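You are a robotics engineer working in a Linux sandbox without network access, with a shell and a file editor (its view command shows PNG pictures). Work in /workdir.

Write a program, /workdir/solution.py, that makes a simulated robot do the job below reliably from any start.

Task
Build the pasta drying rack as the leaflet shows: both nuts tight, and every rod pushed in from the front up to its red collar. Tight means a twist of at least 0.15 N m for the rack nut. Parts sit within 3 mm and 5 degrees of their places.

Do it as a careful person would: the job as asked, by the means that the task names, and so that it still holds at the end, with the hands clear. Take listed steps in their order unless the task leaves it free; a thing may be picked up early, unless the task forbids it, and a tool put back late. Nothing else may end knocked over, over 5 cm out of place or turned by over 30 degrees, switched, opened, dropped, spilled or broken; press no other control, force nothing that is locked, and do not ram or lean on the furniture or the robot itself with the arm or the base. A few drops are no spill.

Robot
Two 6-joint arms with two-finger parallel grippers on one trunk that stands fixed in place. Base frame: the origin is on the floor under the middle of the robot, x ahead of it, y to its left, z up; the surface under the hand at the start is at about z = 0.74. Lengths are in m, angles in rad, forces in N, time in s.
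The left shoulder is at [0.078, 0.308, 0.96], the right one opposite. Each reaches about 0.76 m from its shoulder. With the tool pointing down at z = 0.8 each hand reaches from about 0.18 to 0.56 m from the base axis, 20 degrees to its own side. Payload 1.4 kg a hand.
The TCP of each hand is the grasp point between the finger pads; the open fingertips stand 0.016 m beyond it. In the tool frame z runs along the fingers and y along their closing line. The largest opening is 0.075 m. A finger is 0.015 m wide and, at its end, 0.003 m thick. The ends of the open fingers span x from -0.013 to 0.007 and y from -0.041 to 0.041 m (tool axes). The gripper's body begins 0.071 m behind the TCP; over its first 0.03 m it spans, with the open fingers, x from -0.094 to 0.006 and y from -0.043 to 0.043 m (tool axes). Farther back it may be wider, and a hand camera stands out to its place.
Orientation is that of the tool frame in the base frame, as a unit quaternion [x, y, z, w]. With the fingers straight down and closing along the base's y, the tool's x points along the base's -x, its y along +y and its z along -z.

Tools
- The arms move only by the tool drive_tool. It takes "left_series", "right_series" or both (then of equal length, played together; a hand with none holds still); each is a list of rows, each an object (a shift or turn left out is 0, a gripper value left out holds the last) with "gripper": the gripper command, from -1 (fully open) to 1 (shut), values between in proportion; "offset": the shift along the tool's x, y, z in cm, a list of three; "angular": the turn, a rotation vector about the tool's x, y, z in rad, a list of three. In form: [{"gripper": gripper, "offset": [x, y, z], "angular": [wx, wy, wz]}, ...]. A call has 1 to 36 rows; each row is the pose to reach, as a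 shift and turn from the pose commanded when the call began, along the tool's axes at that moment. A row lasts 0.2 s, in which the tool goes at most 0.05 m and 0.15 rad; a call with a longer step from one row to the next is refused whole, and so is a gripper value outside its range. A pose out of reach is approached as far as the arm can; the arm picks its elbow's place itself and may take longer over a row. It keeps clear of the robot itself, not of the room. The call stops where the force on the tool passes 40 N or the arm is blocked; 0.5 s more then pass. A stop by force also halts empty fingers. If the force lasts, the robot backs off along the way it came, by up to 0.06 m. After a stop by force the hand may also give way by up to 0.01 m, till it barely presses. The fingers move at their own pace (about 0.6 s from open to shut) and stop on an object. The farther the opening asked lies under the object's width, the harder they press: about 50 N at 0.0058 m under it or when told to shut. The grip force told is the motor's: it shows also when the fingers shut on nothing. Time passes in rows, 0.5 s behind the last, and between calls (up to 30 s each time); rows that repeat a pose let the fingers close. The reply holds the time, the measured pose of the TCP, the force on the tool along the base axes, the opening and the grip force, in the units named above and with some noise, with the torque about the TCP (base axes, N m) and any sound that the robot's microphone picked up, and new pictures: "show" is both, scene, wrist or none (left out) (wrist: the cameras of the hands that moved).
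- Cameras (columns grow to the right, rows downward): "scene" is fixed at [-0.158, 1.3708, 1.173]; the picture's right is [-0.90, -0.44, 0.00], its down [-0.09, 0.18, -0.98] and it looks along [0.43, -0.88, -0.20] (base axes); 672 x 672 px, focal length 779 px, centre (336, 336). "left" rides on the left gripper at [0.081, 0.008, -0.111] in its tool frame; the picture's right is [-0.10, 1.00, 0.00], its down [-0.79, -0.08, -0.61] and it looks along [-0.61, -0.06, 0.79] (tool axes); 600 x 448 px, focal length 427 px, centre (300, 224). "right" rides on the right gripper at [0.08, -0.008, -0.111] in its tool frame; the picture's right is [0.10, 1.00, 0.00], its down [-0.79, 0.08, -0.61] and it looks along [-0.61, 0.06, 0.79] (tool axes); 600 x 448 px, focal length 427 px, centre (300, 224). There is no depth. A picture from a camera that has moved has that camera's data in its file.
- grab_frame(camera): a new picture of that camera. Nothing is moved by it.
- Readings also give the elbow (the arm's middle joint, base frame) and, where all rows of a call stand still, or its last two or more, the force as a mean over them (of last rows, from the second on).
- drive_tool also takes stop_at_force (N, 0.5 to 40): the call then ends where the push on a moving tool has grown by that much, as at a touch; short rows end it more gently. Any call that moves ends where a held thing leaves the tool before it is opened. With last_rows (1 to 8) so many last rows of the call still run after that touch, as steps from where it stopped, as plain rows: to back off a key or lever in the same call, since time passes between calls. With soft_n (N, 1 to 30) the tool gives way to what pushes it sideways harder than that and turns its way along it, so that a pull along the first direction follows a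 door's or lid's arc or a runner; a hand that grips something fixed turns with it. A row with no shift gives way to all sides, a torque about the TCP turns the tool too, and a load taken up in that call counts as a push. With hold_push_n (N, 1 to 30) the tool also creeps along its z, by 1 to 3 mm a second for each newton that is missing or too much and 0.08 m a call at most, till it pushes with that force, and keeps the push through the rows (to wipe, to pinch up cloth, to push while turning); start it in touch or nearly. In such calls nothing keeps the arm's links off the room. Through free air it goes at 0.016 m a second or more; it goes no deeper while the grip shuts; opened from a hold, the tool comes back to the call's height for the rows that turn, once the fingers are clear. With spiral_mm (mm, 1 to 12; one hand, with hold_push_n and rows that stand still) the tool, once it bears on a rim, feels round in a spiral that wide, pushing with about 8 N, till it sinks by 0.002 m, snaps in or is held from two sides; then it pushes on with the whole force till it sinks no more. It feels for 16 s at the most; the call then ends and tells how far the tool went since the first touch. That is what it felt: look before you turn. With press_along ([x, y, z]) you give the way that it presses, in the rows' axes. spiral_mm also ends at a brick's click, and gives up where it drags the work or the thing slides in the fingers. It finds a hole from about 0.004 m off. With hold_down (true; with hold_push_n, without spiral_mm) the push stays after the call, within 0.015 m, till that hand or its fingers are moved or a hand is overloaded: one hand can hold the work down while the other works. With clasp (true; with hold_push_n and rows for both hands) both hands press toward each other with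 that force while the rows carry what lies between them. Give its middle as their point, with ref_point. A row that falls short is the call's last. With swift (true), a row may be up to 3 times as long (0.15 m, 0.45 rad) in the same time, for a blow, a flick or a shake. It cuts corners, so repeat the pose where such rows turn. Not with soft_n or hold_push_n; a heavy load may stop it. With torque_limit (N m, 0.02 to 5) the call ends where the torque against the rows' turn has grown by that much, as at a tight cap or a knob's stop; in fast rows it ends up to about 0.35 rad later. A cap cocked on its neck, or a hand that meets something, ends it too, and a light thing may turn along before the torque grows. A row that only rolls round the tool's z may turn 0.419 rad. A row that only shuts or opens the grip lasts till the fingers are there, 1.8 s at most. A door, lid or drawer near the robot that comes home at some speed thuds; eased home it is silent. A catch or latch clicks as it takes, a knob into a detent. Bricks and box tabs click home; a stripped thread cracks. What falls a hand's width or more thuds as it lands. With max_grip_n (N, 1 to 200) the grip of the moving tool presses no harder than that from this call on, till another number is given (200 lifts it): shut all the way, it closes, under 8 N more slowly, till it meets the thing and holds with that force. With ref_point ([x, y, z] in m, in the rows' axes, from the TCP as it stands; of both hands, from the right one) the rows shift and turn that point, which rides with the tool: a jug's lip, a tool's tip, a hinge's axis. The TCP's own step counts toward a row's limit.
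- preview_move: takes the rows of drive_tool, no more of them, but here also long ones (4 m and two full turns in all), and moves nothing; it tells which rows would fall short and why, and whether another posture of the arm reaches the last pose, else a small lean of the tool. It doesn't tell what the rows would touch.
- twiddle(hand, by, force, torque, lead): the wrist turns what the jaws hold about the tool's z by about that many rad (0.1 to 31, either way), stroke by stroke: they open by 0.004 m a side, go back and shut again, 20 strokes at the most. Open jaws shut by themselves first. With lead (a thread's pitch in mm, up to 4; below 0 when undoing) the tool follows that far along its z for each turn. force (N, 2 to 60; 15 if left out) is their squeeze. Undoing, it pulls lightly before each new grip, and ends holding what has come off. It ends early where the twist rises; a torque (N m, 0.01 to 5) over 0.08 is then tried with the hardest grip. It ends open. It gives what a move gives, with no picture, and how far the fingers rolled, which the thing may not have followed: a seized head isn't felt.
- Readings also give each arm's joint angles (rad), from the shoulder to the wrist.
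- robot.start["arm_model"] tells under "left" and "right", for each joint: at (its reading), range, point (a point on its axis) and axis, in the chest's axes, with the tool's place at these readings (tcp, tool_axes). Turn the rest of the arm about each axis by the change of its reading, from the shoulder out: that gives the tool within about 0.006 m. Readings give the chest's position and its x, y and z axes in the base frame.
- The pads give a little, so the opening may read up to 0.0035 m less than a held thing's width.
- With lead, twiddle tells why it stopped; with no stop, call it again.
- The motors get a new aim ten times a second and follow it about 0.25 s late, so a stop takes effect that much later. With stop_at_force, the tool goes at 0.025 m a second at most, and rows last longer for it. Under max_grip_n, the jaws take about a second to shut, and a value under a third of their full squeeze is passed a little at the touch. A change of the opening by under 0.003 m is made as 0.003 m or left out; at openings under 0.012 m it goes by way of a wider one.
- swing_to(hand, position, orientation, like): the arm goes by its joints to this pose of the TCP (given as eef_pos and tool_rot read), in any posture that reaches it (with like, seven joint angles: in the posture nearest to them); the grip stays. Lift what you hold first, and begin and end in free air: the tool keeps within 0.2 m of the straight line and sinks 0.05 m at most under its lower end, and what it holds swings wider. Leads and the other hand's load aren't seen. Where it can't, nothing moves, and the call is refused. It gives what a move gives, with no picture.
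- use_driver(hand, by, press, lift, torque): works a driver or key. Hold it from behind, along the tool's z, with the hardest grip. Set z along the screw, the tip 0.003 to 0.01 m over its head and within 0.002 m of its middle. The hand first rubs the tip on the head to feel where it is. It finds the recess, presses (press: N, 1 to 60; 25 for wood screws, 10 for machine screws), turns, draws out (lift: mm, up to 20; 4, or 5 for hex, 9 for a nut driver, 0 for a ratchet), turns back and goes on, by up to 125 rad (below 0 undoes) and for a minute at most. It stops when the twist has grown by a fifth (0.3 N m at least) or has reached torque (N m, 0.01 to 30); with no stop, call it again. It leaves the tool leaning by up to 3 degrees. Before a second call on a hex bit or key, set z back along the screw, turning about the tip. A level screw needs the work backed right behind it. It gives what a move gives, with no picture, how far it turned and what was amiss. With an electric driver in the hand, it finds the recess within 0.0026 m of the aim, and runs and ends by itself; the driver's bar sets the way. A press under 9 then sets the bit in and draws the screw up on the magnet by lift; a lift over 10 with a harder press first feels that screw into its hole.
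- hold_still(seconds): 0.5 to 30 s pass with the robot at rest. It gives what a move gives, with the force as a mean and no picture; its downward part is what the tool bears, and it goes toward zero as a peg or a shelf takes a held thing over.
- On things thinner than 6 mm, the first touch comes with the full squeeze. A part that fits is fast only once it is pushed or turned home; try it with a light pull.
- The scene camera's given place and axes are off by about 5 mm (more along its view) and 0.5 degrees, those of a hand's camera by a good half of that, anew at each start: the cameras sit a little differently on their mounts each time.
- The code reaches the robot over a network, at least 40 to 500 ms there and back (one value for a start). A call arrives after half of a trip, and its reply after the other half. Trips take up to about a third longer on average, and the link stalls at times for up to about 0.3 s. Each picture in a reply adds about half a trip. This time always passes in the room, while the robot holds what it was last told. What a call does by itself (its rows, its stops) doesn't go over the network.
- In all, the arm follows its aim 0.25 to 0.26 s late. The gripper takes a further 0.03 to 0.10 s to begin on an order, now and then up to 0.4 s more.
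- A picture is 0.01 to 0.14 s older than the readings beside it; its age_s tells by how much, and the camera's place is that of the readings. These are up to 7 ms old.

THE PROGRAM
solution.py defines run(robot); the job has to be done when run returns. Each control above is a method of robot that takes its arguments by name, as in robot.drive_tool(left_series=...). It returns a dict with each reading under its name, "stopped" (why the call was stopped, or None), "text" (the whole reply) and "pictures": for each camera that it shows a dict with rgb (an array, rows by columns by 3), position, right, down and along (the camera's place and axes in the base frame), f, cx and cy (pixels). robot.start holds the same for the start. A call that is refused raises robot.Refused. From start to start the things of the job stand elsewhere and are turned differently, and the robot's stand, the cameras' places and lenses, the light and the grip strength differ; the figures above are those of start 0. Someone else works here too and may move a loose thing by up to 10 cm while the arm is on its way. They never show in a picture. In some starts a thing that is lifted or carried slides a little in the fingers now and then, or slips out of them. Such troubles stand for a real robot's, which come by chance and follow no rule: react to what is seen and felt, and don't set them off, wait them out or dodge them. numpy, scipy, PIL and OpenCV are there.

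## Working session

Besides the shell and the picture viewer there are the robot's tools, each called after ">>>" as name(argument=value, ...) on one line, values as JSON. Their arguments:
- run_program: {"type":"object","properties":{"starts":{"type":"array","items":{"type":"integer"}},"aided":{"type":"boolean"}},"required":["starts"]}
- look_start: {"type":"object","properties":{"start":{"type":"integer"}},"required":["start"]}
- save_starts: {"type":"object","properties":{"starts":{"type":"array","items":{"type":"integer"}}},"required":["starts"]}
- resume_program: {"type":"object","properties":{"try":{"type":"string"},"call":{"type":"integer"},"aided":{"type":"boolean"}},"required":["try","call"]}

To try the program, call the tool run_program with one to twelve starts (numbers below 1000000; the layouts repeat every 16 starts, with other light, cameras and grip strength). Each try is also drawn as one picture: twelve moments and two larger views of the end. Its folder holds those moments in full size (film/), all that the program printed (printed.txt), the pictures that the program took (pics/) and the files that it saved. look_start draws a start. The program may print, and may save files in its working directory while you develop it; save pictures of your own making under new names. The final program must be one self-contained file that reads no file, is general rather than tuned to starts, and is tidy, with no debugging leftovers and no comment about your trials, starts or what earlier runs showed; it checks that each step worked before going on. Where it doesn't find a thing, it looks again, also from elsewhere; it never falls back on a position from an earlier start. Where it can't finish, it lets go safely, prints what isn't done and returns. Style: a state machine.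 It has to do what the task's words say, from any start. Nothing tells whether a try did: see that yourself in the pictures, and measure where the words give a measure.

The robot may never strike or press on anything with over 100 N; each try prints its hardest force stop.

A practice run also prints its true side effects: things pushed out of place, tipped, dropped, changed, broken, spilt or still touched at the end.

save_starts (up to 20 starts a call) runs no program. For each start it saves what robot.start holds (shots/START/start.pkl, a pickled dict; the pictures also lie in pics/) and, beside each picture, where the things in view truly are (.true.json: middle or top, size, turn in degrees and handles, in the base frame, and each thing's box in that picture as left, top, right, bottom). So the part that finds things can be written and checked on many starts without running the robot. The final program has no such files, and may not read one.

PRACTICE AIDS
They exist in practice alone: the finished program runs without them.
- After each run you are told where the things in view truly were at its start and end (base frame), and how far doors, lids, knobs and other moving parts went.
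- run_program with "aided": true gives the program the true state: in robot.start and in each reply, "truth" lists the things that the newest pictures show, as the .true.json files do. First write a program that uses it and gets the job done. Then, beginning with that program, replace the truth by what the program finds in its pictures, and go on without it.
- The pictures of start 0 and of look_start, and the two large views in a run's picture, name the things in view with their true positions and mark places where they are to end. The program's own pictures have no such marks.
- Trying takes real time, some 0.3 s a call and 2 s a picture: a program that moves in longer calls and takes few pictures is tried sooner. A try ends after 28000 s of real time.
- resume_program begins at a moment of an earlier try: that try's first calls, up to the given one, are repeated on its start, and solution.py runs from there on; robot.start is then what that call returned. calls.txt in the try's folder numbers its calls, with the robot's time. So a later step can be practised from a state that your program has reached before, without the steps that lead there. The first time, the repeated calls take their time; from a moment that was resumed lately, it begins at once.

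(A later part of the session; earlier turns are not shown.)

```bash
cd /workdir; cat src/50_space.py; sed -n 1,250p src/60_skills.py
```

```text
# ---------------------------------------------------------------- free space

class Space:
    """What an arm, with whatever it carries, has to keep clear of."""

    def __init__(self, world, arm, ignore=(), carried=None, opening=None, partner_at=None):
        self.arm, self.opening = arm, opening
        if carried is None:
            carried = [(part, part.frame) for part in world.known() if part.parent is arm]
        self.carried = carried
        self.locals = np.array([inverse(solid.frame) for solid in ROBOT_STAND])
        self.halves = np.array([solid.half for solid in ROBOT_STAND])
        self.cloud = STAND_CLOUD
        self.partner_hulls = arm.partner.hulls(partner_at)
        self.partner_cloud = np.vstack([apply(frame, hull.skin) for frame, hull in self.partner_hulls])
        for part in world.known():
            if part not in ignore and part not in dict(carried):
                moves = part.parent is arm.partner and partner_at is not None
                self.add(part, self.partner_hulls[-1][0] @ part.frame if moves else world.where(part))

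    def add(self, part, frame):
        self.locals = np.vstack([self.locals, [inverse(frame @ solid.frame) for solid in part.solids]])
        self.halves = np.vstack([self.halves, [solid.half for solid in part.solids]])
        self.cloud = np.vstack([self.cloud, apply(frame, part.cloud)])

    def gap_of(self, points):
        local = points @ self.locals[:, :3, :3].transpose(0, 2, 1) + self.locals[:, None, :3, 3]
        return min((np.abs(local) - self.halves[:, None]).max(2).min(), points[:, 2].min() - TABLE)

    def in_sight(self, eye, target):
        ray = np.linspace(eye, target + 0.035 * unit(eye - target), 40)
        return self.gap_of(ray) > 0.004 and all(hull.distance(apply(inverse(frame), ray)) > 0.008
                                                for frame, hull in self.partner_hulls)

    def partner_gap(self, postures):
        return min(hull.distance(apply(inverse(frame), self.partner_cloud))
                   for joints in postures for frame, hull in self.arm.hulls(joints, self.opening))

    def gap(self, joints):
        """The least distance between the arm or its load and anything else."""
        hulls = self.arm.hulls(joints, self.opening)
        gaps = [self.gap_of(np.vstack([apply(frame, hull.points) for frame, hull in hulls[:8] + hulls[9:]]))]
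        for frame, hull in hulls:
            local = inverse(frame)
            gaps += [hull.distance(apply(local, self.cloud)), hull.distance(apply(local, self.partner_cloud)) - 0.01]
        gaps.append(hulls[8][1].distance(apply(inverse(hulls[8][0]) @ hulls[-1][0], hulls[-1][1].points)))
        for part, grip in self.carried:
            frame = hulls[-1][0] @ grip
            points = apply(frame, part.cloud)
            gaps.append(self.gap_of(points))
            gaps += [hull.distance(apply(inverse(link), points)) for link, hull in hulls[8:10]]
            for solid in part.solids:
                local = inverse(frame @ solid.frame)
                gaps += [solid.distance(apply(local, self.cloud)).min(),
                         solid.distance(apply(local, self.partner_cloud)).min() - 0.01]
        return min(gaps)

    def straight(self, start, end, margin):
        count = int(np.abs(end - start).max() / 0.04) + 2
        path = np.linspace(start, end, count)
        order = sorted(range(1, count), key=lambda i: -(i & -i))
        return list(path[1:]) if all(self.gap(path[i]) > margin for i in order) else None

    def route(self, end, margin=0.015):
        """A joint path from the arm's place to end, by way of other postures if need be, or None."""
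        arm, start = self.arm, self.arm.joints
        margin = min(margin, 0.8 * self.gap(start) - 0.001, 0.8 * self.gap(end) - 0.001)
        path = self.straight(start, end, margin)
        if path or self.gap(end) < -0.003:
            return path if self.gap(end) >= -0.003 else None
        random = np.random.default_rng(0)
        trees = [[(start, [])], [(end, [])]]
        for count in range(600):
            grown, other = trees[count % 2], trees[1 - count % 2]
            joints, way = grown[random.integers(len(grown)) if count > 40 else 0]
            shift = random.normal(0, 0.04, 3) + [-0.03, 0, 0.04]
            step = np.linalg.lstsq(arm.jacobian(joints), np.r_[shift, random.normal(0, 0.1, 3)], rcond=0.05)[0]
            via = np.clip(joints + step * min(1, 0.6 / np.abs(step).max()), *(arm.limits + [0.04, -0.04]).T)
            leg = self.gap(via) > margin and self.straight(joints, via, margin)
            if not leg:
                continue
            grown.append((via, way + leg))
            goal, back = min(other, key=lambda node: norm(node[0] - via) + 0.02 * len(node[1]))
            bridge = self.straight(via, goal, margin)
            if bridge:
                path = [grown[0][0]] + way + leg + bridge[:-1] + back[::-1] + [other[0][0]]
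                return (path if count % 2 == 0 else path[::-1])[1:]
        return None


# ---------------------------------------------------------------- finding things

class Map:
    """What several pictures agree on, seen from above."""
    CELL, LOW, SHAPE = 0.0025, np.array([0.12, -0.7]), (280, 600)

    def __init__(self, pictures):
        self.pictures = pictures
        self.cells = np.moveaxis(np.indices(self.SHAPE), 0, -1) * self.CELL + self.LOW
        self.layers = {}

    def evidence(self, kind, height):
        """From -1 (no picture shows the material there) to nearly 1 (many do)."""
        if (kind, height) not in self.layers:
            points = np.dstack([self.cells, np.full(self.SHAPE, height)])
            total, count = -0.3, 0.3
            for picture in self.pictures:
                seen = apply(inverse(picture.frame), points)
                pixels = picture.project(seen)
                share = picture.is_free(pixels, seen[..., 2]) * (0.6 if picture.camera == "scene" else 1)
                total = total + share * (2 * picture.sample(pixels, likeness(picture.image, kind)) - 1)
                count = count + share
            self.layers[kind, height] = (total / count).astype(np.float32)
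        return self.layers[kind, height]

    def views(self, places):
        """How many of the hands' pictures show these places on the table."""
        count = np.zeros(len(places))
        for picture, corner in itertools.product(self.pictures, corners((-0.04, -0.04, TABLE), (0.04, 0.04, TABLE))):
            seen = apply(inverse(picture.frame), np.c_[places, np.zeros(len(places))] + corner)
            count += picture.is_free(picture.project(seen), seen[:, 2]) * (seen[:, 2] < 0.55) / 8
        return count

    def read(self, layer, places):
        cells = ((places - self.LOW) / self.CELL)[..., ::-1].astype(np.float32)
        return cv2.remap(layer, cells.reshape(len(cells), -1, 2), None, cv2.INTER_LINEAR).reshape(places.shape[:-1])

    def spots(self, layer, radius, least):
        """The middles of small patches, best first."""
        smooth = cv2.GaussianBlur(layer, (0, 0), radius / self.CELL / 2)
        peaks = (smooth >= cv2.dilate(smooth, np.ones((11, 11), np.uint8))) & (smooth > least)
        return self.cells[peaks][np.argsort(-smooth[peaks])][:20]

    def bar(self, layer, length, width, places=None, ahead=0.0):
        """Score, place and yaw of the best fitting rectangle; its middle lies ahead of the place."""
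        if places is None:
            places = self.cells[::2, ::2][cv2.blur(layer, (3, 3))[::2, ::2] > 0]
        if not len(places):
            return -1.0, None, None
        along = np.linspace(-0.47, 0.47, 16) * length
        inside = [(x, y * width) for x in along for y in (-0.35, 0, 0.35)]
        around = [(x, y * (width / 2 + 0.011)) for x in along for y in (-1, 1)]
        around += [(x * (length / 2 + out), y * width) for x in (-1, 1) for out in (0.008, 0.018) for y in (-0.3, 0.3)]
        offsets, best = np.array(inside + around) + [ahead, 0], (-1.0, None, None)
        for yaw in np.arange(0, 360 if ahead else 180, 2) * DEG:
            values = self.read(layer, places[:30000, None] + offsets @ turn(yaw * EZ)[:2, :2].T)
            scores = values[:, :len(inside)].mean(1) - values[:, len(inside):].mean(1)
            if scores.max() > best[0]:
                best = float(scores.max()), places[scores.argmax()], yaw
        return best




# ---------------------------------------------------------------- grips

# frame: the tool's pose in the part's axes; width: of the part there; opening: of the fingers on the way in.
Grip = namedtuple("Grip", "frame width opening cost")
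BACK = pose((0, 0, -0.05))


def grips_of(kind):
    """The ways to hold a part, each for one of its symmetric poses."""
    if kind == "post":
        spots = [(POST_LENGTH - 0.02, 35, 0), (POST_LENGTH - 0.018, 25, 0.2), (POST_LENGTH - 0.025, 47, 0.2),
                 (POST_LENGTH - 0.03, 62, 0.6), (POST_LENGTH - 0.04, 80, 1.2), (0.09, 90, 2), (0.08, 115, 2.5)]
        return [Grip(pose(height * EZ, hand_axes(0, pitch * DEG)) @ pose(-shallow * EZ), POST_SIDE, 0.06,
                     cost + 200 * shallow) for height, pitch, cost in spots for shallow in (0, 0.008)[:1 + (pitch > 50)]]
    if kind == "beam":
        level = [Grip(pose(place * EX, hand_axes((yaw - 90) * DEG, np.pi / 2, roll * DEG)), BEAM_SIZE[2], 0.06,
                      abs(yaw) / 100 + 20 * abs(place))
                 for place in (0, -0.038, 0.038) for yaw in (0, -15, 15, -30, 30) for roll in (-90, 90)]
        above = [Grip(pose(rotation=turn(tip * DEG * EX))
                      @ pose((place, 0, 0.007 + abs(lean) / 15000 + abs(tip) / 2700), hand_axes(0, lean * DEG)),
                      BEAM_SIZE[1], 0.048 if tip else 0.06, abs(lean - 10) / 40 + abs(tip) / 8 + 6 * abs(place))
                 for place in (-0.065, 0.04) for lean in (15, 0, 30, -15) for tip in (0, -12, 12, -22, 22)]
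        return level + above
    if kind == "nut":
        return [Grip(pose((0, 0, 0.012), hand_axes(0, pitch * DEG)) @ pose((0.002, 0, -0.0095)), 2 * NUT_RADIUS, 0.045,
                     abs(pitch - 22) / 30) for pitch in (0, 12, 25, 32, 38)]
    return [Grip(pose((place, 0, 0.005), hand_axes(0, pitch * DEG)), 2 * ROD_RADIUS, 0.021,
                 abs(pitch - 30) / 30 + cost) for place, cost in ((-0.042, 0), (0.05, 1.5))
            for pitch in (30, 15, 42, 0, -20)]


def symmetries_of(kind):
    if kind == "beam":
        return [pose(rotation=turn(np.pi * axis)) for axis in (0 * EX, EZ, EX, EY)]
    axis, count = {"post": (EZ, 4), "nut": (EZ, 18), "rod": (EX, 12)}[kind]
    return [pose(rotation=turn(2 * np.pi * k / count * axis)) for k in range(count)]


def rests_of(kind):
    """The poses in which a part stays on a level top, against a frame on that top."""
    if kind == "post":
        return [pose((-POST_LENGTH / 2, 0, POST_SIDE / 2), turn(np.pi / 2 * EY))]
    if kind == "beam":
        return [pose(BEAM_SIZE[2] / 2 * EZ)]
    if kind == "nut":
        return [np.eye(4)]
    slope = (COLLAR_RADIUS - ROD_RADIUS) / (ROD_HALF - COLLAR_FRONT)
    return [pose((COLLAR_RADIUS + slope * COLLAR_FRONT) * EZ, turn(slope * EY))]


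# ---------------------------------------------------------------- moving, looking, taking

# Standard deviations along and about the world's axes.
LYING = np.array([0.004, 0.004, 0.0001, 0.0002, 0.0002, 2 * DEG])
STANDING = np.array([0.004, 0.004, 0.0005, 0.005, 0.005, DEG])
SLIDE = np.array([0.0003] * 3 + [0.004] * 3)
NUDGED = np.array([0.0002, 0.0002, 0, 0, 0, 0.001])
STILL = np.zeros(6)


class Bench:
    """The skills that the steps of the job are made of."""
    # Poses of the left hand: TCP, then yaw, pitch and roll in degrees. The right hand mirrors them.
    HOME = ((0.25, 0.47, 1.0), 15, 10, 0)
    FIRST_VIEWS = [((0.30, 0.45, 0.98), 10, 10, -60), ((0.30, 0.38, 0.93), 10, 15, 0), ((0.27, 0.30, 0.90), -10, 0, 0),
                   ((0.28, 0.28, 0.92), -40, 55, 0), ((0.33, 0.18, 1.0), -30, 40, 40), ((0.30, 0.12, 1.02), -50, 45, -50),
                   ((0.28, 0.15, 0.97), -10, 10, 0), ((0.27, 0.30, 0.98), -35, 15, 0)]

    def __init__(self, robot):
        self.robot = robot
        self.world = World(robot)
        self.arms = list(self.world.arms.values())
        self.base, self.beam, self.rest = (self.world.all(kind)[0] for kind in ("base", "beam", "rest"))
        self.posts, self.nuts, self.rods = (self.world.all(kind) for kind in ("post", "nut", "rod"))
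        self.homes = {arm: self.posture(arm, self.HOME) for arm in self.arms}
        self.random = np.random.default_rng(0)
        self.first_poses = {}
        self.troubles = 0

    def whim(self):
        """Noise on the costs, so that what has just failed is tried in another way."""
        return self.random.uniform(0, 0.6 * self.troubles)

    # ---- motion

    @staticmethod
    def posture(arm, view, shift=0.0):
        (x, y, z), yaw, pitch, roll = view
        axes = hand_axes(arm.sign * yaw * DEG, pitch * DEG, arm.sign * roll * DEG)
        return arm.solve(shifted(pose((x, arm.sign * y, z), axes), shift))

    def held(self, arm):
        return next((part for part in self.world.known() if part.parent is arm), None)

    def feel_hold(self, arm):
        part = self.held(arm)
        if part and arm.opening < 0.5 * arm.grip.width:
            self.world.forget(part)
            arm.load = 0
            raise Setback("the %s slipped out of the %s hand" % (part.kind, arm.side))

    def follow(self, arm, path, opening=None, pace=1.0, push=0.0):
        if path is None:
            raise Setback("the %s arm finds no way to a pose" % arm.side)
        stopped = arm.drive(path, opening, pace, push)["stopped"]
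        self.feel_hold(arm)
        if stopped:
            raise Setback("the %s arm was stopped: %s" % (arm.side, stopped))

    def go(self, arm, joints, opening=None):
        """Goes to a posture by a free way."""
        if joints is None:
            raise Setback("a pose is out of the %s arm's reach" % arm.side)
        widest = max(arm.opening, opening or 0)
        path = Space(self.world, arm, opening=widest).route(joints)
        if path is None and self.is_idle(arm.partner) and joints is not self.homes[arm]:
            self.park(arm.partner)
            path = Space(self.world, arm, opening=widest).route(joints)
        self.follow(arm, path, opening)
        if np.abs(arm.joints - joints).max() > 0.06:
            dbg('re-anchor', mm(arm.joints - joints))
            arm.command = arm.joints.copy()
            self.follow(arm, [joints])

    def glide(self, arm, *goals, pace=0.6, push=0.0):
        """Goes in straight lines."""
        self.follow(arm, arm.line(goals), pace=pace, push=push)

    def feed(self, arm, goal, way, point, limit, step=0.006):
        """Works the tool to goal along way, pushing harder while it does not get on. Returns what is left."""
        force, left = 0.0, np.inf
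        while force <= limit:
            now = (goal[:3, 3] - arm.tool()[:3, 3]) @ way
            dbg('   feed left', mm(now), 'force', force, arm.force)
            if now < 0.0005:
                break
            force += 2.5 if now > left - 0.25 * step else 0
            left = now
            joints = arm.solve(shifted(goal, -way * max(0, left - step)), arm.joints, margin=0.01)
            if joints is None or arm.lean(joints, force * way, point, 2)["stopped"]:
                break
        self.feel_hold(arm)
        return (goal[:3, 3] - arm.tool()[:3, 3]) @ way

    def withdraw(self, arm):
        """Takes a hand that is at work straight back to where it can move freely."""
        goal, arm.retreat = arm.retreat, None
        if goal is not None:
            self.glide(arm, goal, pace=0.5)

    def is_idle(self, arm):
        return self.held(arm) is None and arm.retreat is None

    def park(self, arm):
        if np.abs(arm.joints - self.homes[arm]).max() > 0.1:
            self.go(arm, self.homes[arm], None if self.held(arm) else MAX_OPENING)

    def make_room(self, arm, postures):
        postures = [joints for joints in postures if joints is not None]
        if postures and self.is_idle(arm.partner) and Space(self.world, arm).partner_gap(postures) < 0.03:
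            self.park(arm.partner)

    @staticmethod
    def reach(space, tools, least=0.001):
        """A cost for their awkwardness and the postures for a run of tool poses, or None."""
        postures, limits = [], space.arm.limits
        for tool in tools:
            postures.append(space.arm.solve(tool, postures[-1] if postures else None, margin=0.04 + 5 * least))
            if postures[-1] is None:
                return None
        if not all(space.gap(joints) > least for joints in postures):
            return None
        slack = np.minimum(postures - limits[:, 0], limits[:, 1] - postures).min(0)
        return float(np.maximum(0, [0.3, 0.3, 0.9, 0.25, 0.5, 0.3] - slack).sum() * 4), postures

    def room(self, arm, opening=None, carried=(), ignore=()):
        """The space as it will be with the other arm parked."""
        others = [part for part in self.world.known() if isinstance(part.parent, Arm)]
        return Space(self.world, arm, list(ignore) + others, list(carried), opening, self.homes[arm.partner])

    def is_clear(self, part, frame, least):
        """Whether a part that lies there is clear of the others, and of the cradles that the rods came in."""
        others = [apply(self.world.where(other), other.cloud) for other in self.world.known() if other is not part]
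        others += [apply(shifted(place, side * EY), other.cloud) for other, place in self.first_poses.items()
                   if other.kind == "rod" for side in (-0.018, 0.018)]
        return all(solid.distance(apply(inverse(frame @ solid.frame), np.vstack(others))).min() > least
                   for solid in part.solids)

    # ---- looking

    def watch(self, arm, target, postures=(), elevation=30, distance=0.22, facing=None):
        """Takes a picture of a place, from the side of facing if that can be, clear of the other arm's postures."""
        world = self.world
        spaces = [Space(world, arm, opening=0.07, partner_at=joints) for joints in [None, *postures]]
        near = heading(arm.points[0] - target)
        wanted = near if facing is None else heading(facing)
        views = itertools.product(near + np.arange(-100, 101, 12.5) * DEG, (10, 22, 35, 50, 65), (0, 0.05, 0.11, 0.19))
        for azimuth, rise, farther in sorted(views, key=lambda view: abs(wrap(view[0] - wanted)) * 1.5
                                             + abs(view[1] - elevation) / 20 + view[2] / 0.08 + self.whim()):
            eye = target + (distance + farther) * (turn(azimuth * EZ) @ turn(-rise * DEG * EY))[:, 0]
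            axes = hand_axes(azimuth + np.pi, (62 - rise) * DEG)
            joints = arm.solve(pose(eye - axes @ arm.seat[:3, 3], axes), margin=0.06)
            if joints is None or not spaces[0].in_sight(eye, target):
                continue
            path = all(space.gap(joints) > 0.018 for space in spaces) and spaces[0].route(joints)
            if path:
                dbg('watch', arm.side, 'off', dg(wrap(azimuth - wanted)), 'rise', rise, farther)
                self.follow(arm, path, 0.07)
                return world.look(arm.side)
        return None

    def track(self, camera, spreads):
        """Looks, allowing that some parts have shifted by their spreads, or by much more if they fit badly."""
        world = self.world
        picture = world.grab(camera)
        for part, spread in spreads.items():
            world.loosen(part, spread)
        world.update(picture)
        for part in spreads:
            if part.expected > 10 and part.share() < 0.45:
                world.recover(picture, part)
        return picture

    def find_base(self, plan):
        reachable = np.array(list(itertools.product(np.arange(0.25, 0.65, 0.005), np.arange(-0.3, 0.3, 0.005))))
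        score, place, yaw = plan.bar(plan.evidence("brown", TABLE + 0.024), *BASE_SIZE[:2], reachable)
        dbg('base', score, place)
        if score > 0.5:
            yaw = np.pi / 2 + wrap(yaw - np.pi / 2, np.pi)
            self.world.put(self.base, flat(*place, TABLE + BASE_SIZE[2] / 2, yaw), LYING * [5, 5, 1, 1, 1, 2])

    def admit(self, kind, frame, spread, plan, least=0.45):
        """Takes a guess for a missing part if its outline is there and it is not a known one."""
        world = self.world
        part = next((part for part in world.all(kind) if part.frame is None), None)
        others = [world.where(other)[:3, 3] for other in world.all(kind) if other.frame is not None]
        apart = 0.012 if kind == "rod" else 0.024
        if part and all(norm(other - frame[:3, 3]) > apart for other in others):
            last_place, share = part.last_place, world.trial(part, frame, spread, plan.pictures)
            dbg('admit', kind, frame[:2, 3], dg(heading(frame[:3, 0])), '%.2f' % share, part.expected)
            if share < least or any(norm(other - world.where(part)[:3, 3]) < apart for other in others):
                world.forget(part)
                part.last_place = last_place

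    def find_parts(self, plan):
        missing = {part.kind for part in self.world.parts if part.frame is None}
        if "post" in missing:
            layers = np.array([plan.evidence("wood", TABLE + height) for height in (0.04, 0.065, 0.09, 0.13, 0.17)])
```

```bash
cd /workdir; sed -n 250,499p src/60_skills.py
```

```text
            layers = np.array([plan.evidence("wood", TABLE + height) for height in (0.04, 0.065, 0.09, 0.13, 0.17)])
            for a, b in itertools.combinations(plan.spots((layers.min(0) + layers.mean(0)) / 2, 0.012, 0.2)[:4], 2):
                if abs(norm(a - b) - 0.18) < 0.02:
                    yaw = heading(a - b)
                    for place in (a, b):
                        self.admit("post", flat(*place, TABLE + REST_SIZE[2], yaw), STANDING, plan)
                    self.admit("rest", flat(*(a + b) / 2, TABLE + REST_SIZE[2] / 2, yaw), LYING, plan)
        if "beam" in missing:
            score, place, yaw = plan.bar(plan.evidence("wood", TABLE + 0.018), *BEAM_SIZE[:2])
            if score > 0.6:
                self.admit("beam", flat(*place, TABLE + BEAM_SIZE[2] / 2, yaw), LYING, plan)
        if "nut" in missing:
            for place in plan.spots(plan.evidence("green", TABLE + 0.014), 0.012, 0.0):
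                self.admit("nut", flat(*place, TABLE, 0), LYING, plan)
        if "rod" in missing:
            wood = np.maximum(plan.evidence("wood", ROD_LEVEL), plan.evidence("red", ROD_LEVEL))
            collar = (COLLAR_BACK + COLLAR_FRONT) / 2
            for place in plan.spots(plan.evidence("red", ROD_LEVEL), 0.005, -0.5):
                near = place + np.array(list(itertools.product((-0.002, 0, 0.002), repeat=2)))
                score, place, yaw = plan.bar(wood, 2 * ROD_HALF, ROD_RADIUS, near, -collar)
                if score > 0.6:
                    self.admit("rod", flat(*place, ROD_LEVEL, yaw) @ pose(-collar * EX),
                               [0.003, 0.003, 0.0003, 0.002, 0.002, 2 * DEG], plan)

    def missing(self):
        return [part for part in self.world.parts if part.frame is None and part.kind in MASS]

    def first_look(self):
        """Finds the base, and with it the gross errors of the arms; then the other parts and the fine ones."""
        world = self.world
        for arm in self.arms:
            self.go(arm, self.homes[arm], MAX_OPENING)
        pictures = [world.grab("scene")]
        for arm in self.arms:
            for view in self.FIRST_VIEWS:
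                joints = self.posture(arm, view, np.array([-0.01, 0, 0.03]) * self.whim())
                if joints is not None:
                    self.go(arm, joints)
                    pictures.append(world.grab(arm.side))
            self.park(arm)
            world.fit_seat(arm, [picture for picture in pictures if picture.camera == arm.side])
        self.find_base(Map(pictures))
        if self.base.frame is None:
            raise Setback("the base is not to be seen")
        world.calibrate(pictures, 60)
        for widest in (15, 8):
            self.find_parts(Map(pictures))
            world.calibrate(pictures, widest)
        return pictures

    def search(self, pictures, around, tries=16):
        """Looks over the table, least seen places near around first, till no part is missing."""
        places = np.array(list(itertools.product((0.25, 0.36, 0.47, 0.58), np.arange(-0.55, 0.56, 0.11))))
        remote = np.linalg.norm(places[:, None] - np.array(around)[:, :2], axis=2).min(1) / 0.25
        for _ in range(tries):
            if not self.missing():
                return
            best = np.argmin(Map(pictures).views(places) + remote)
            remote[best] += 1
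            for arm in sorted(filter(self.is_idle, self.arms), key=lambda arm: -arm.sign * places[best, 1]):
                picture = self.watch(arm, np.r_[places[best], TABLE], elevation=65, distance=0.3)
                if picture:
                    pictures.append(picture)
                    self.find_parts(Map(pictures))
                    break

    # ---- taking and laying down

    def pick_options(self, part, frame, choices):
        """Those of the choices (cost, arm, grip) in which a part at frame can be taken, best first."""
        options, spaces = [], {}
        for cost, arm, grip in ranked(choices):
            if len(options) >= 4 and cost > ranked(options)[3][0]:
                break
            if (arm, grip.opening) not in spaces:
                spaces[arm, grip.opening] = self.room(arm, grip.opening, ignore=[part])
                spaces[arm, grip.opening].add(part, frame)
            for symmetry in symmetries_of(part.kind):
                tool = frame @ symmetry @ grip.frame
                if tool[2, 2] > 0.1 or (part.kind != "beam" and abs(tool[2, 1]) > 0.3):
                    continue
                found = self.reach(spaces[arm, grip.opening], [tool, tool @ BACK])
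                if found and arm.solve(shifted(tool, 0.05 * EZ), found[1][0]) is not None:
                    options.append((cost + found[0] + self.whim(), arm, grip, symmetry))
        return ranked(options)

    def meet(self, giver, between):
        """A pose of the giver's tool, easy on both arms, with the other tool at between from it."""
        arms = giver, giver.partner
        place = self.random.uniform((0.27, -0.12, 0.88), (0.45, 0.12, 1.15))
        easy = np.concatenate([(0.6 * arm.sign, 0, 1.9, 0, np.pi / 2, 0) for arm in arms])
        easy += self.random.normal(0, 1, 12) * np.tile([0.2, 0.2, 0.2, 0.5, 0.4, 0.9], 2)
        joints, weights = easy.copy(), np.r_[[100] * 3, [30] * 3, [12] * 3, np.tile([1, 0.5, 1, 1, 1.5, 0.7], 2)]
        for _ in range(12):
            (first, *screws), (second, *others) = arms[0].nominal(joints[:6]), arms[1].nominal(joints[6:])
            goal = first @ between
            own, other = (np.hstack([cross(axes, frame[:3, 3] - points), axes]).T
                          for frame, (points, axes) in ((goal, screws), (second, others)))
            slopes = np.vstack([np.hstack([-own, other]), np.hstack([0 * own, other])[:3], np.eye(12)])
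            miss = np.r_[difference(goal, second), place - second[:3, 3], easy - joints]
            step = np.linalg.lstsq(slopes * weights[:, None], miss * weights, rcond=None)[0]
            joints += step / max(1, np.abs(step).max() / 0.6)
        return arms[0].nominal(joints[:6])[0]

    def plan_hand_over(self, giver, tool, grip_frame, part, choices):
        """Cost, a posture of the giver, whose tool is now so turned, and the grip and symmetry in which the
        other hand can take the part there in one of the choices. None if there is none."""
        taker, options = giver.partner, []
        pairs = [(cost, grip, symmetry, inverse(grip_frame) @ symmetry @ grip.frame)
                 for cost, arm, grip in ranked(choices) if arm is taker for symmetry in symmetries_of(part.kind)]
        pairs = [pair for pair in pairs if giver.hand_gap(pair[3], pair[1].opening) > 0.012]
        carrying = self.room(giver, carried=[(part, inverse(grip_frame))], opening=0.06)
        for count in range(600 if pairs else 0):
            if len(options) >= 8 or (options and count > 150):
                break
            cost, grip, symmetry, between = pairs[int(len(pairs) * self.random.random() ** 2)]
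            meeting = self.meet(giver, between)
            given = self.reach(carrying, [meeting, meeting @ BACK], 0.008)
            if given and carrying.gap(given[1][0]) > 0.02:
                space = Space(self.world, taker, [part], [], grip.opening, given[1][0])
                space.add(part, meeting @ inverse(grip_frame))
                taken = self.reach(space, [meeting @ between, meeting @ between @ BACK], 0.002)
                if taken:
                    swing = norm(difference(meeting, tool)[3:])
                    options.append((cost + given[0] + taken[0] + swing, given[1][0], grip, symmetry))
        dbg('hand-over options', len(pairs), len(options), count if pairs else None, [round(o[0], 2) for o in options])
        return cheapest(options)

    def confirm(self, arm, part):
        """Looks at a part that is about to be taken; it may have been moved."""
        in_hand = isinstance(part.parent, Arm)
        self.track(arm.side, {part: np.array([1, 1, 1, 5, 5, 5] if in_hand else [1, 1, 0, 0, 0, 5]) * 0.0005})
        dbg('confirm', part.kind, part.matched, part.expected)
        if part.expected > 12 and part.share() < 0.25:
            if not in_hand:
                self.world.forget(part)
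            raise Setback("the %s is not where it was" % part.kind)

    def grasp(self, arm, part, grip, symmetry):
        """Shuts a hand on a part; the other hand lets go if it holds it."""
        world = self.world
        world.relabel(part, symmetry)

        def goal():
            return world.where(part) @ grip.frame

        postures = [arm.solve(goal() @ BACK), arm.solve(goal())]
        self.make_room(arm, postures)
        self.go(arm, postures[0], grip.opening)
        self.confirm(arm, part)
        arm.grip, arm.retreat = grip, goal() @ BACK
        self.glide(arm, goal() @ pose((0, 0, -0.025)))
        self.confirm(arm, part)
        self.glide(arm, goal() @ pose((0, 0, -0.015)), goal(), pace=0.4)
        arm.settle(goal(), close=0.0013, square=0.03, tries=3)
        width = arm.set_fingers(0)
        dbg('grasp', part.kind, arm.side, 'width', mm(width), 'miss', mm((inverse(goal()) @ arm.tool())[:3, 3]))
        if not -0.005 < width - grip.width < 0.009:
            raise Setback("the %s hand did not get hold of the %s" % (arm.side, part.kind))
        giver, closing = part.parent, arm.tool()[:3, 1]
        frame = shifted(world.where(part), closing * ((arm.tool()[:3, 3] - goal()[:3, 3]) @ closing))
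        world.put(part, frame, [0.0012] * 3 + [0.025] * 3, arm)
        arm.load, arm.retreat = MASS[part.kind], None
        if isinstance(giver, Arm):
            self.let_go(giver)

    def check_hold(self, arm):
        self.feel_hold(arm)
        self.track(arm.side, {self.held(arm): np.array([0.0005] * 3 + [0.005] * 3)})

    def let_go(self, arm, retreat=None):
        arm.load, arm.retreat = 0, arm.tool() @ BACK if retreat is None else retreat
        arm.set_fingers(arm.grip.opening)
        self.withdraw(arm)

    def pick_up(self, part, finals, every):
        """Lifts a part in one of the final grips, or else in the one from which it is best handed over."""
        frame = self.world.where(part)
        option, hand_over = cheapest(self.pick_options(part, frame, finals)), None
        if option is None:
            options = [option for arm in self.arms for option in
                       self.pick_options(part, frame, [choice for choice in every if choice[1] is arm])[:2]]
            if not options:
                raise Setback("the %s is out of reach" % part.kind)
            plans = [self.plan_hand_over(arm, frame @ symmetry @ grip.frame, grip.frame, part, finals)
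                     for _, arm, grip, symmetry in options]
            option, hand_over = min(zip(options, plans), key=lambda pair: pair[0][0] + (pair[1] or [100])[0])
        cost, arm, grip, symmetry = option
        dbg('pick', part.kind, arm.side, 'cost %.2f' % cost, mm(grip.frame[:3, 3]), dg(np.arccos(-grip.frame[2, 2])))
        self.grasp(arm, part, grip, symmetry)
        arm.retreat = shifted(arm.tool(), 0.05 * EZ)
        self.withdraw(arm)
        self.check_hold(arm)
        return hand_over

    def lay_down(self, arm, choices=()):
        """Lays the held part on a free spot among the others, where it is best taken in one of the choices."""
        world, part, options = self.world, self.held(arm), []
        space = self.room(arm, arm.grip.opening)
        places = np.array([frame[:3, 3] for frame in self.first_poses.values()])
        poses = [rest @ symmetry for rest in rests_of(part.kind) for symmetry in symmetries_of(part.kind)]
        poses = [frame for frame in poses if (frame @ inverse(part.frame))[2, 2] < -0.4]
        for _ in range(2000 if poses else 0):
            x, y, _ = self.random.dirichlet([0.1] * len(places)) @ places
            frame = flat(x, y, TABLE, self.random.uniform(-np.pi, np.pi)) @ poses[self.random.integers(len(poses))]
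            tool = frame @ inverse(part.frame)
            found = self.is_clear(part, frame, 0.03) and self.reach(space, [shifted(tool, 0.04 * EZ), tool, tool @ BACK], -0.003)
            if found:
                options.append((found[0] + (cheapest(self.pick_options(part, frame, choices)) or [100])[0], found[1], frame))
            if len(options) >= 12:
                break
        if not options:
            raise Setback("there is no room to lay the %s down" % part.kind)
        cost, postures, frame = cheapest(options)
        dbg('lay down', part.kind, mm(frame[:3, 3]), cost)
        self.make_room(arm, postures)
        self.go(arm, postures[0])
        self.check_hold(arm)
        arm.retreat, goal = arm.tool(), frame @ inverse(part.frame)
        self.glide(arm, shifted(goal, 0.006 * EZ), pace=0.4)
        self.feed(arm, shifted(goal, -0.002 * EZ), -EZ, None, 2.5, 0.004)
        world.put(part, frame, LYING)
        self.let_go(arm)
        self.track(arm.side, {part: STILL})

    def fetch(self, part, plan):
        """Gets a part into a grip for which plan(arm, grip, least gap) finds a way to put it in, passing it
        from hand to hand or laying it down if need be. Returns the arm and that way."""
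        every = [(grip.cost, arm, grip) for arm in self.arms for grip in grips_of(part.kind)]
        finals = [(cost + way[0], arm, grip) for cost, arm, grip in every for way in [plan(arm, grip, 0.003)] if way]
        if not finals:
            raise Setback("neither arm can bring the %s to its place" % part.kind)
        for _ in range(5):
            hand_over = None if isinstance(part.parent, Arm) else self.pick_up(part, finals, every)
            arm, grip_frame = part.parent, inverse(part.frame)
            way = plan(arm, arm.grip._replace(frame=grip_frame), -0.002)
            if way:
                return arm, way
            hand_over = (hand_over or self.plan_hand_over(arm, arm.tool(), grip_frame, part, finals)
                         or self.plan_hand_over(arm, arm.tool(), grip_frame, part, every))
            if hand_over is None:
                self.lay_down(arm, finals + [(20 + cost, *choice) for cost, *choice in every])
                continue
            self.make_room(arm, hand_over[1:2])
            self.go(arm, hand_over[1])
            self.check_hold(arm)
            self.track("scene", {part: STILL})
            self.grasp(arm.partner, part, *hand_over[2:])
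            self.check_hold(arm.partner)
        raise Setback("no grip on the %s lets it be put in" % part.kind)
```

```bash
cd /workdir; sed -n 1,290p src/70_job.py
```

```text
# ---------------------------------------------------------------- the job

class Job(Bench):
    """The leaflet's steps as a state machine. A state does one piece of work and checks it; the next state
    follows from what is then known to be done. A setback leads to RECOVER, too many of them to STOP."""
    MOST_TROUBLES, MOST_SETBACKS = 7, 40

    def __init__(self, robot):
        super().__init__(robot)
        self.setbacks = 0
        self.searched = self.shifted = self.checked = False

    def run(self, state="SURVEY"):
        states = {"SURVEY": self.survey, "SEARCH": self.look_for_parts, "SHIFT": self.shift_base,
                  "POST": self.fit_post, "BEAM": self.fit_beam, "NUT": self.fit_nut, "TIGHTEN": self.tighten,
                  "ROD": self.fit_rod, "PRESS": self.press_rod, "CHECK": self.check, "RECOVER": self.recover}
        while state not in ("DONE", "STOP"):
            dbg('=====', state, 'call', self.robot.n, 't', self.robot.clock); self._state = state; dump_job(self, 'c%d' % self.robot.n)
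            try:
                states[state]()
            except (Setback, self.robot.Refused) as setback:
                print("%s: %s" % (state, setback))
                dbg('!!!!! SETBACK', state, setback, 'call', self.robot.n)
                self.troubles, self.setbacks = self.troubles + 1, self.setbacks + 1
                state = "RECOVER" if self.troubles < self.MOST_TROUBLES and self.setbacks < self.MOST_SETBACKS else "STOP"
            else:
                self.troubles *= state in ("RECOVER", "SEARCH")
                state = self.next_state()
        self.finish()

    def next_state(self):
        def in_work(parts, hosts):
            return any(part.parent in hosts and not part.placed for part in parts)

        def left(parts):
            return not all(part.placed for part in parts)

        due = {"SURVEY": not self.first_poses, "SEARCH": self.missing() and not self.searched, "SHIFT": not self.shifted,
               "POST": left(self.posts), "BEAM": left([self.beam]),
               "TIGHTEN": in_work(self.nuts, self.posts), "NUT": left(self.nuts),
               "PRESS": in_work(self.rods, [self.beam]), "ROD": left(self.rods), "CHECK": not self.checked}
        return next((state for state, is_due in due.items() if is_due), "DONE")

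    # ---- finding the parts, and setbacks

    def survey(self):
        pictures, frame = self.first_look(), self.world.where(self.base)
        self.search(pictures, apply(frame, [(end * 0.33, out, 0) for end in (-1, 1) for out in (-0.04, 0.13)]))
        self.first_poses = {part: self.world.where(part) for part in self.world.known()}

    def look_for_parts(self):
        around = [self.world.where(self.base)[:3, 3] if part.last_place is None else part.last_place
                  for part in self.missing()]
        self.search([self.world.look("scene")], around)
        self.searched = True

    def free(self, arm):
        if arm.retreat is not None and not self.held(arm):
            arm.set_fingers(arm.grip.opening)
        self.withdraw(arm)

    def recover(self):
        self.searched = False
        for arm in self.arms:
            self.free(arm)
            if self.held(arm):
                self.check_hold(arm)
        self.track("scene", {self.base: NUDGED * 3})

    def finish(self):
        for arm in self.arms:
            with contextlib.suppress(Setback, self.robot.Refused):
                self.free(arm)
            with contextlib.suppress(Setback, self.robot.Refused):
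                if self.held(arm):
                    self.lay_down(arm)
                self.park(arm)
        undone = [part.kind for part in self.world.parts if part.kind in MASS and not part.placed]
        if undone or not self.checked:
            print("Not done:", ", ".join("%d x %s" % (undone.count(kind), kind) for kind in MASS if kind in undone)
                  or "the last check")
        else:
            print("The rack is built.")

    # ---- making the base's place workable

    def strain(self, base):
        """By how much a rack on a base at this pose would be too near for the rods or too far for the nuts."""
        shoulders = np.array([arm.true(arm.joints)[1][0, :2] for arm in self.arms])
        tails = apply(base, [(hole, ROD_STROKE + ROD_HALF + out, 0) for hole in HOLES for out in (0.012, -0.03, -0.07)])
        studs = apply(base, [(end * HALF_SPAN, 0, 0) for end in (-1, 1)])
        near, far = (np.linalg.norm(points[:, None, :2] - shoulders, axis=2).min(1) for points in (tails, studs))
        return max(0.0, 0.075 - near.min()) + max(0.0, far.max() - 0.515)

    def push_options(self, frame, way, length):
        """(cost, arm, tool at the start, tool at the end) for pushing the base by the middle of a side."""
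        side = frame[:3, 3] - way * (np.abs(way @ frame[:3, :3]) @ BASE_SIZE / 2) + 0.012 * EZ
        tips = np.vstack([corners((-0.013, -0.003, 0.016), (0.007, 0.003, 0.016)),
                          corners((-0.023, -0.007, 0), (0.007, 0.007, 0))])
        for arm in self.arms:
            before, after = self.room(arm, 0), self.room(arm, 0, ignore=[self.base])
            for yaw, pitch in itertools.product((0, -30, 30, -60, 60), (0, 12, 25)):
                axes = hand_axes(heading(side - arm.points[0]) + yaw * DEG, pitch * DEG)
                touch = pose(side - way * (tips @ axes.T @ way).max(), axes)
                start, end = shifted(touch, -0.012 * way), shifted(touch, length * way)
                found = self.reach(before, [shifted(start, 0.05 * EZ), start], 0.003), self.reach(after, [end], 0.003)
                if all(found):
                    yield found[0][0] + found[1][0] + abs(yaw) / 100 - pitch / 50, arm, start, end

    def shift_base(self):
        """Pushes the base a little if the rack could not be built where it lies."""
        frame, options = self.world.where(self.base), []
        self.shifted = True
        dbg('strain', mm(self.strain(frame)))
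        for way, length in itertools.product([sign * axis for sign in (-1, 1) for axis in frame[:3, :2].T], (0.02, 0.03, 0.04)):
            goal = shifted(frame, length * way)
            if self.strain(goal) < self.strain(frame) - 0.003 and self.is_clear(self.base, goal, 0.008):
                options += [(1000 * self.strain(goal) + 50 * length + cost, way, *rest)
                            for cost, *rest in self.push_options(frame, way, length)]
        if not options:
            return
        _, way, arm, start, end = cheapest(options)
        dbg('shift', way, arm.side, mm(start[:3, 3]), mm(end[:3, 3]))
        above = shifted(start, 0.05 * EZ)
        self.make_room(arm, [arm.solve(above), arm.solve(end)])
        self.go(arm, arm.solve(above), 0)
        arm.grip, arm.retreat = Grip(None, 0, 0, 0), above
        self.glide(arm, start, pace=0.4)
        arm.settle(start, close=0.002, square=0.03, tries=2)
        left = self.feed(arm, end, way, None, 20, 0.008)
        self.glide(arm, shifted(arm.tool(), -0.012 * way), pace=0.4)
        self.withdraw(arm)
        length = (end[:3, 3] - start[:3, 3]) @ way - 0.012
        self.world.put(self.base, shifted(frame, max(0, length - left) * way), LYING * [2, 2, 1, 1, 1, 1])
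        self.track(arm.side, {self.base: STILL})
        self.track("scene", {self.base: STILL})
        self.watch(arm, self.world.where(self.base)[:3, 3], elevation=60, distance=0.33)
        dbg('shifted by', mm(difference(self.world.where(self.base), frame)), 'strain', mm(self.strain(self.world.where(self.base))))

    # ---- what the insertions share

    def choose(self, parts, key):
        """The part in a hand, else the loose one for which key is least."""
        loose = [part for part in parts if part.frame is not None and not part.placed]
        if not loose:
            raise Setback("a %s is missing" % parts[0].kind)
        return min(loose, key=lambda part: (not isinstance(part.parent, Arm), key(self.world.where(part)[:3, 3])))

    def seating(self, arm, grip, least, part, seat, away, turns=(np.eye(4),)):
        """Cost, postures and turn of the easiest way to bring a part from away to its seat and draw back, or None."""
        empty = self.room(arm, grip.opening, ignore=[part])
        loaded = self.room(arm, grip.width, [(part, inverse(grip.frame))])
        ways = []
        for symmetry in turns:
            tool = seat @ symmetry @ grip.frame
            found = self.reach(empty, [shifted(tool, away), shifted(tool, away / 2), tool, tool @ BACK], least)
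            if found and loaded.gap(found[1][0]) > least:
                ways.append((found[0] + norm(rotvec(symmetry[:3, :3])) * (part.kind == "rod"), found[1], symmetry))
        return cheapest(ways)

    def present(self, arm, host, postures, points, elevation, facings):
        """Takes the held part to the first posture. There the other hand and the room's camera look at
        the points till the part's place against its host is sure."""
        world, part = self.world, self.held(arm)
        self.make_room(arm, postures)
        self.go(arm, postures[0])
        self.check_hold(arm)
        arm.retreat = arm.tool()
        self.track("scene", {host: SLIDE * [1, 1, 0, 0, 0, 0], self.base: NUDGED, part: SLIDE})
        for count, facing in enumerate(facings):
            doubts = [norm(world.doubt(part, host, point)[:3]) for point in points]
            dbg('doubts', mm(doubts))
            if count and max(doubts) < 0.0008:
                break
            self.watch(arm.partner, points[int(np.argmax(doubts))], postures, elevation, facing=facing)
            if part.expected > 10 and part.share() < 0.45:
                self.track(arm.partner.side, {part: SLIDE})

    def line_up(self, arm, goal, point, miss, within, square=0.012):
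        """Brings the held part to goal() till the other hand sees miss() within bounds."""
        for _ in range(4):
            self.glide(arm, goal(), pace=0.3)
            arm.settle(goal(), point, square=square)
            self.track(arm.partner.side, {self.held(arm): SLIDE / 2})
            dbg('line up', self.held(arm).kind, mm(miss()))
            if miss() < within:
                return

    def release(self, arm, frame, spread, host, retreat=None):
        """Lets go of a part that should now be at frame, and measures it. Returns its shift and turn from there."""
        world, part = self.world, self.held(arm)
        world.put(part, frame, STILL, host)
        world.loosen(part, spread, frame)
        meant, counts = part.frame, np.zeros(2)
        self.let_go(arm, retreat)
        for camera in (arm.partner.side, arm.side, "scene"):
            world.loosen(self.base, NUDGED)
            world.look(camera)
            counts += part.matched, part.expected
        miss = difference(inverse(meant) @ part.frame, np.eye(4))
        dbg('released', part.kind, counts, mm(miss[:3]), dg(miss[3:]))
        if counts[0] < 0.35 * counts[1]:
            world.forget(part)
            raise Setback("the %s did not stay in its place" % part.kind)
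        return miss

    # ---- posts

    def socket(self, end):
        return self.world.where(self.base) @ pose((end * HALF_SPAN, 0, BASE_SIZE[2] / 2))

    def fit_post(self):
        world = self.world
        taken = [np.sign(post.frame[0, 3]) for post in self.posts if post.placed]
        end = next(end for end in (1, -1) if end not in taken)
        post = self.choose(self.posts, lambda place: norm(place - self.socket(end)[:3, 3]))
        arm, (_, postures, symmetry) = self.fetch(post, lambda *choice: self.seating(
            *choice, post, self.socket(end), 0.035 * EZ, symmetries_of("post")))

        def goal(height):
            return shifted(self.socket(end) @ symmetry, height * EZ) @ inverse(post.frame)

        def miss():
            return norm(apply(inverse(self.socket(end)) @ world.where(post), -TENON_LENGTH * EZ)[:2])

        rim = self.socket(end)[:3, 3]
        sides = apply(self.socket(end), [(-end, 0.3, 0), (-0.3 * end, 1, 0), (-end, -0.5, 0)]) - rim
        self.present(arm, self.base, postures, [rim + 0.012 * EZ], 35, sides)
        for _ in range(3):
            self.line_up(arm, lambda: goal(TENON_LENGTH + 0.005), rim + 0.005 * EZ, miss, 0.0012)
            if self.feed(arm, goal(0), -EZ, rim, 8) < 0.003:
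                break
            self.track(arm.partner.side, {post: SLIDE * 3, self.base: NUDGED * 3})
        else:
            raise Setback("the post does not go into its socket")
        arm.lean(arm.joints, -12 * EZ, rim)
        arm.lean(arm.joints, 0 * EZ)
        self.feel_hold(arm)
        off = self.release(arm, self.socket(end) @ symmetry, [0.0004, 0.0004, 0.001, 0.015, 0.015, 0.01], self.base)
        if norm(off[:3]) > 0.002 or norm(off[3:5]) > 3 * DEG:
            raise Setback("the post does not stand right")
        post.placed = True

    # ---- beam

    def beam_seat(self):
        right, left = sorted((apply(self.world.where(post), POST_LENGTH * EZ) for post in self.posts),
                             key=lambda top: top[1])
        return flat(*((left + right) / 2 + BEAM_SIZE[2] / 2 * EZ), heading(left - right))

    def fit_beam(self):
        world, beam = self.world, self.choose([self.beam], norm)
        arm, (_, postures, _) = self.fetch(beam, lambda arm, grip, least: grip.width == BEAM_SIZE[2] and self.seating(
            arm, grip, least, beam, self.beam_seat(), (STUD_LENGTH + 0.018) * EZ))

        def goal(height):
            return shifted(self.beam_seat(), height * EZ) @ inverse(beam.frame)

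        def tips():
            return apply(self.beam_seat(), [(end * HALF_SPAN, 0, STUD_LENGTH - BEAM_SIZE[2] / 2) for end in (-1, 1)])

        def miss():
            bores = apply(world.where(beam), [(end * HALF_SPAN, 0, -BEAM_SIZE[2] / 2) for end in (-1, 1)])
            return np.linalg.norm((bores - tips())[:, :2], axis=1).max()

        self.present(arm, self.base, postures, tips(), 15, [None, -EX, arm.sign * -EY])
        for _ in range(3):
            self.line_up(arm, lambda: goal(STUD_LENGTH + 0.006), None, miss, 0.0016, 0.006)
            if self.feed(arm, goal(0), -EZ, None, 8) < 0.003:
                break
            self.track(arm.partner.side, {beam: SLIDE * 3, self.base: NUDGED * 3})
        else:
            raise Setback("the beam does not go over the studs")
        arm.lean(arm.joints, 0 * EZ)
        self.feel_hold(arm)
        off = self.release(arm, self.beam_seat(), [0.001, 0.001, 0.001, 0.01, 0.005, 0.004], self.base)
        if off[2] + abs(off[4]) * HALF_SPAN > 0.0025:
            raise Setback("the beam does not lie on the posts")
        for post in self.posts:
            world.put(post, world.where(post), [0.0005, 0.0005, 0.0003, 0.003, 0.003, 0.01], beam)
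        beam.placed = True

    # ---- nuts

    def nut_seat(self, post):
        return pose(apply(self.world.where(post), (POST_LENGTH + BEAM_SIZE[2]) * EZ))

    def stroke(self, arm, grip, least, post):
```

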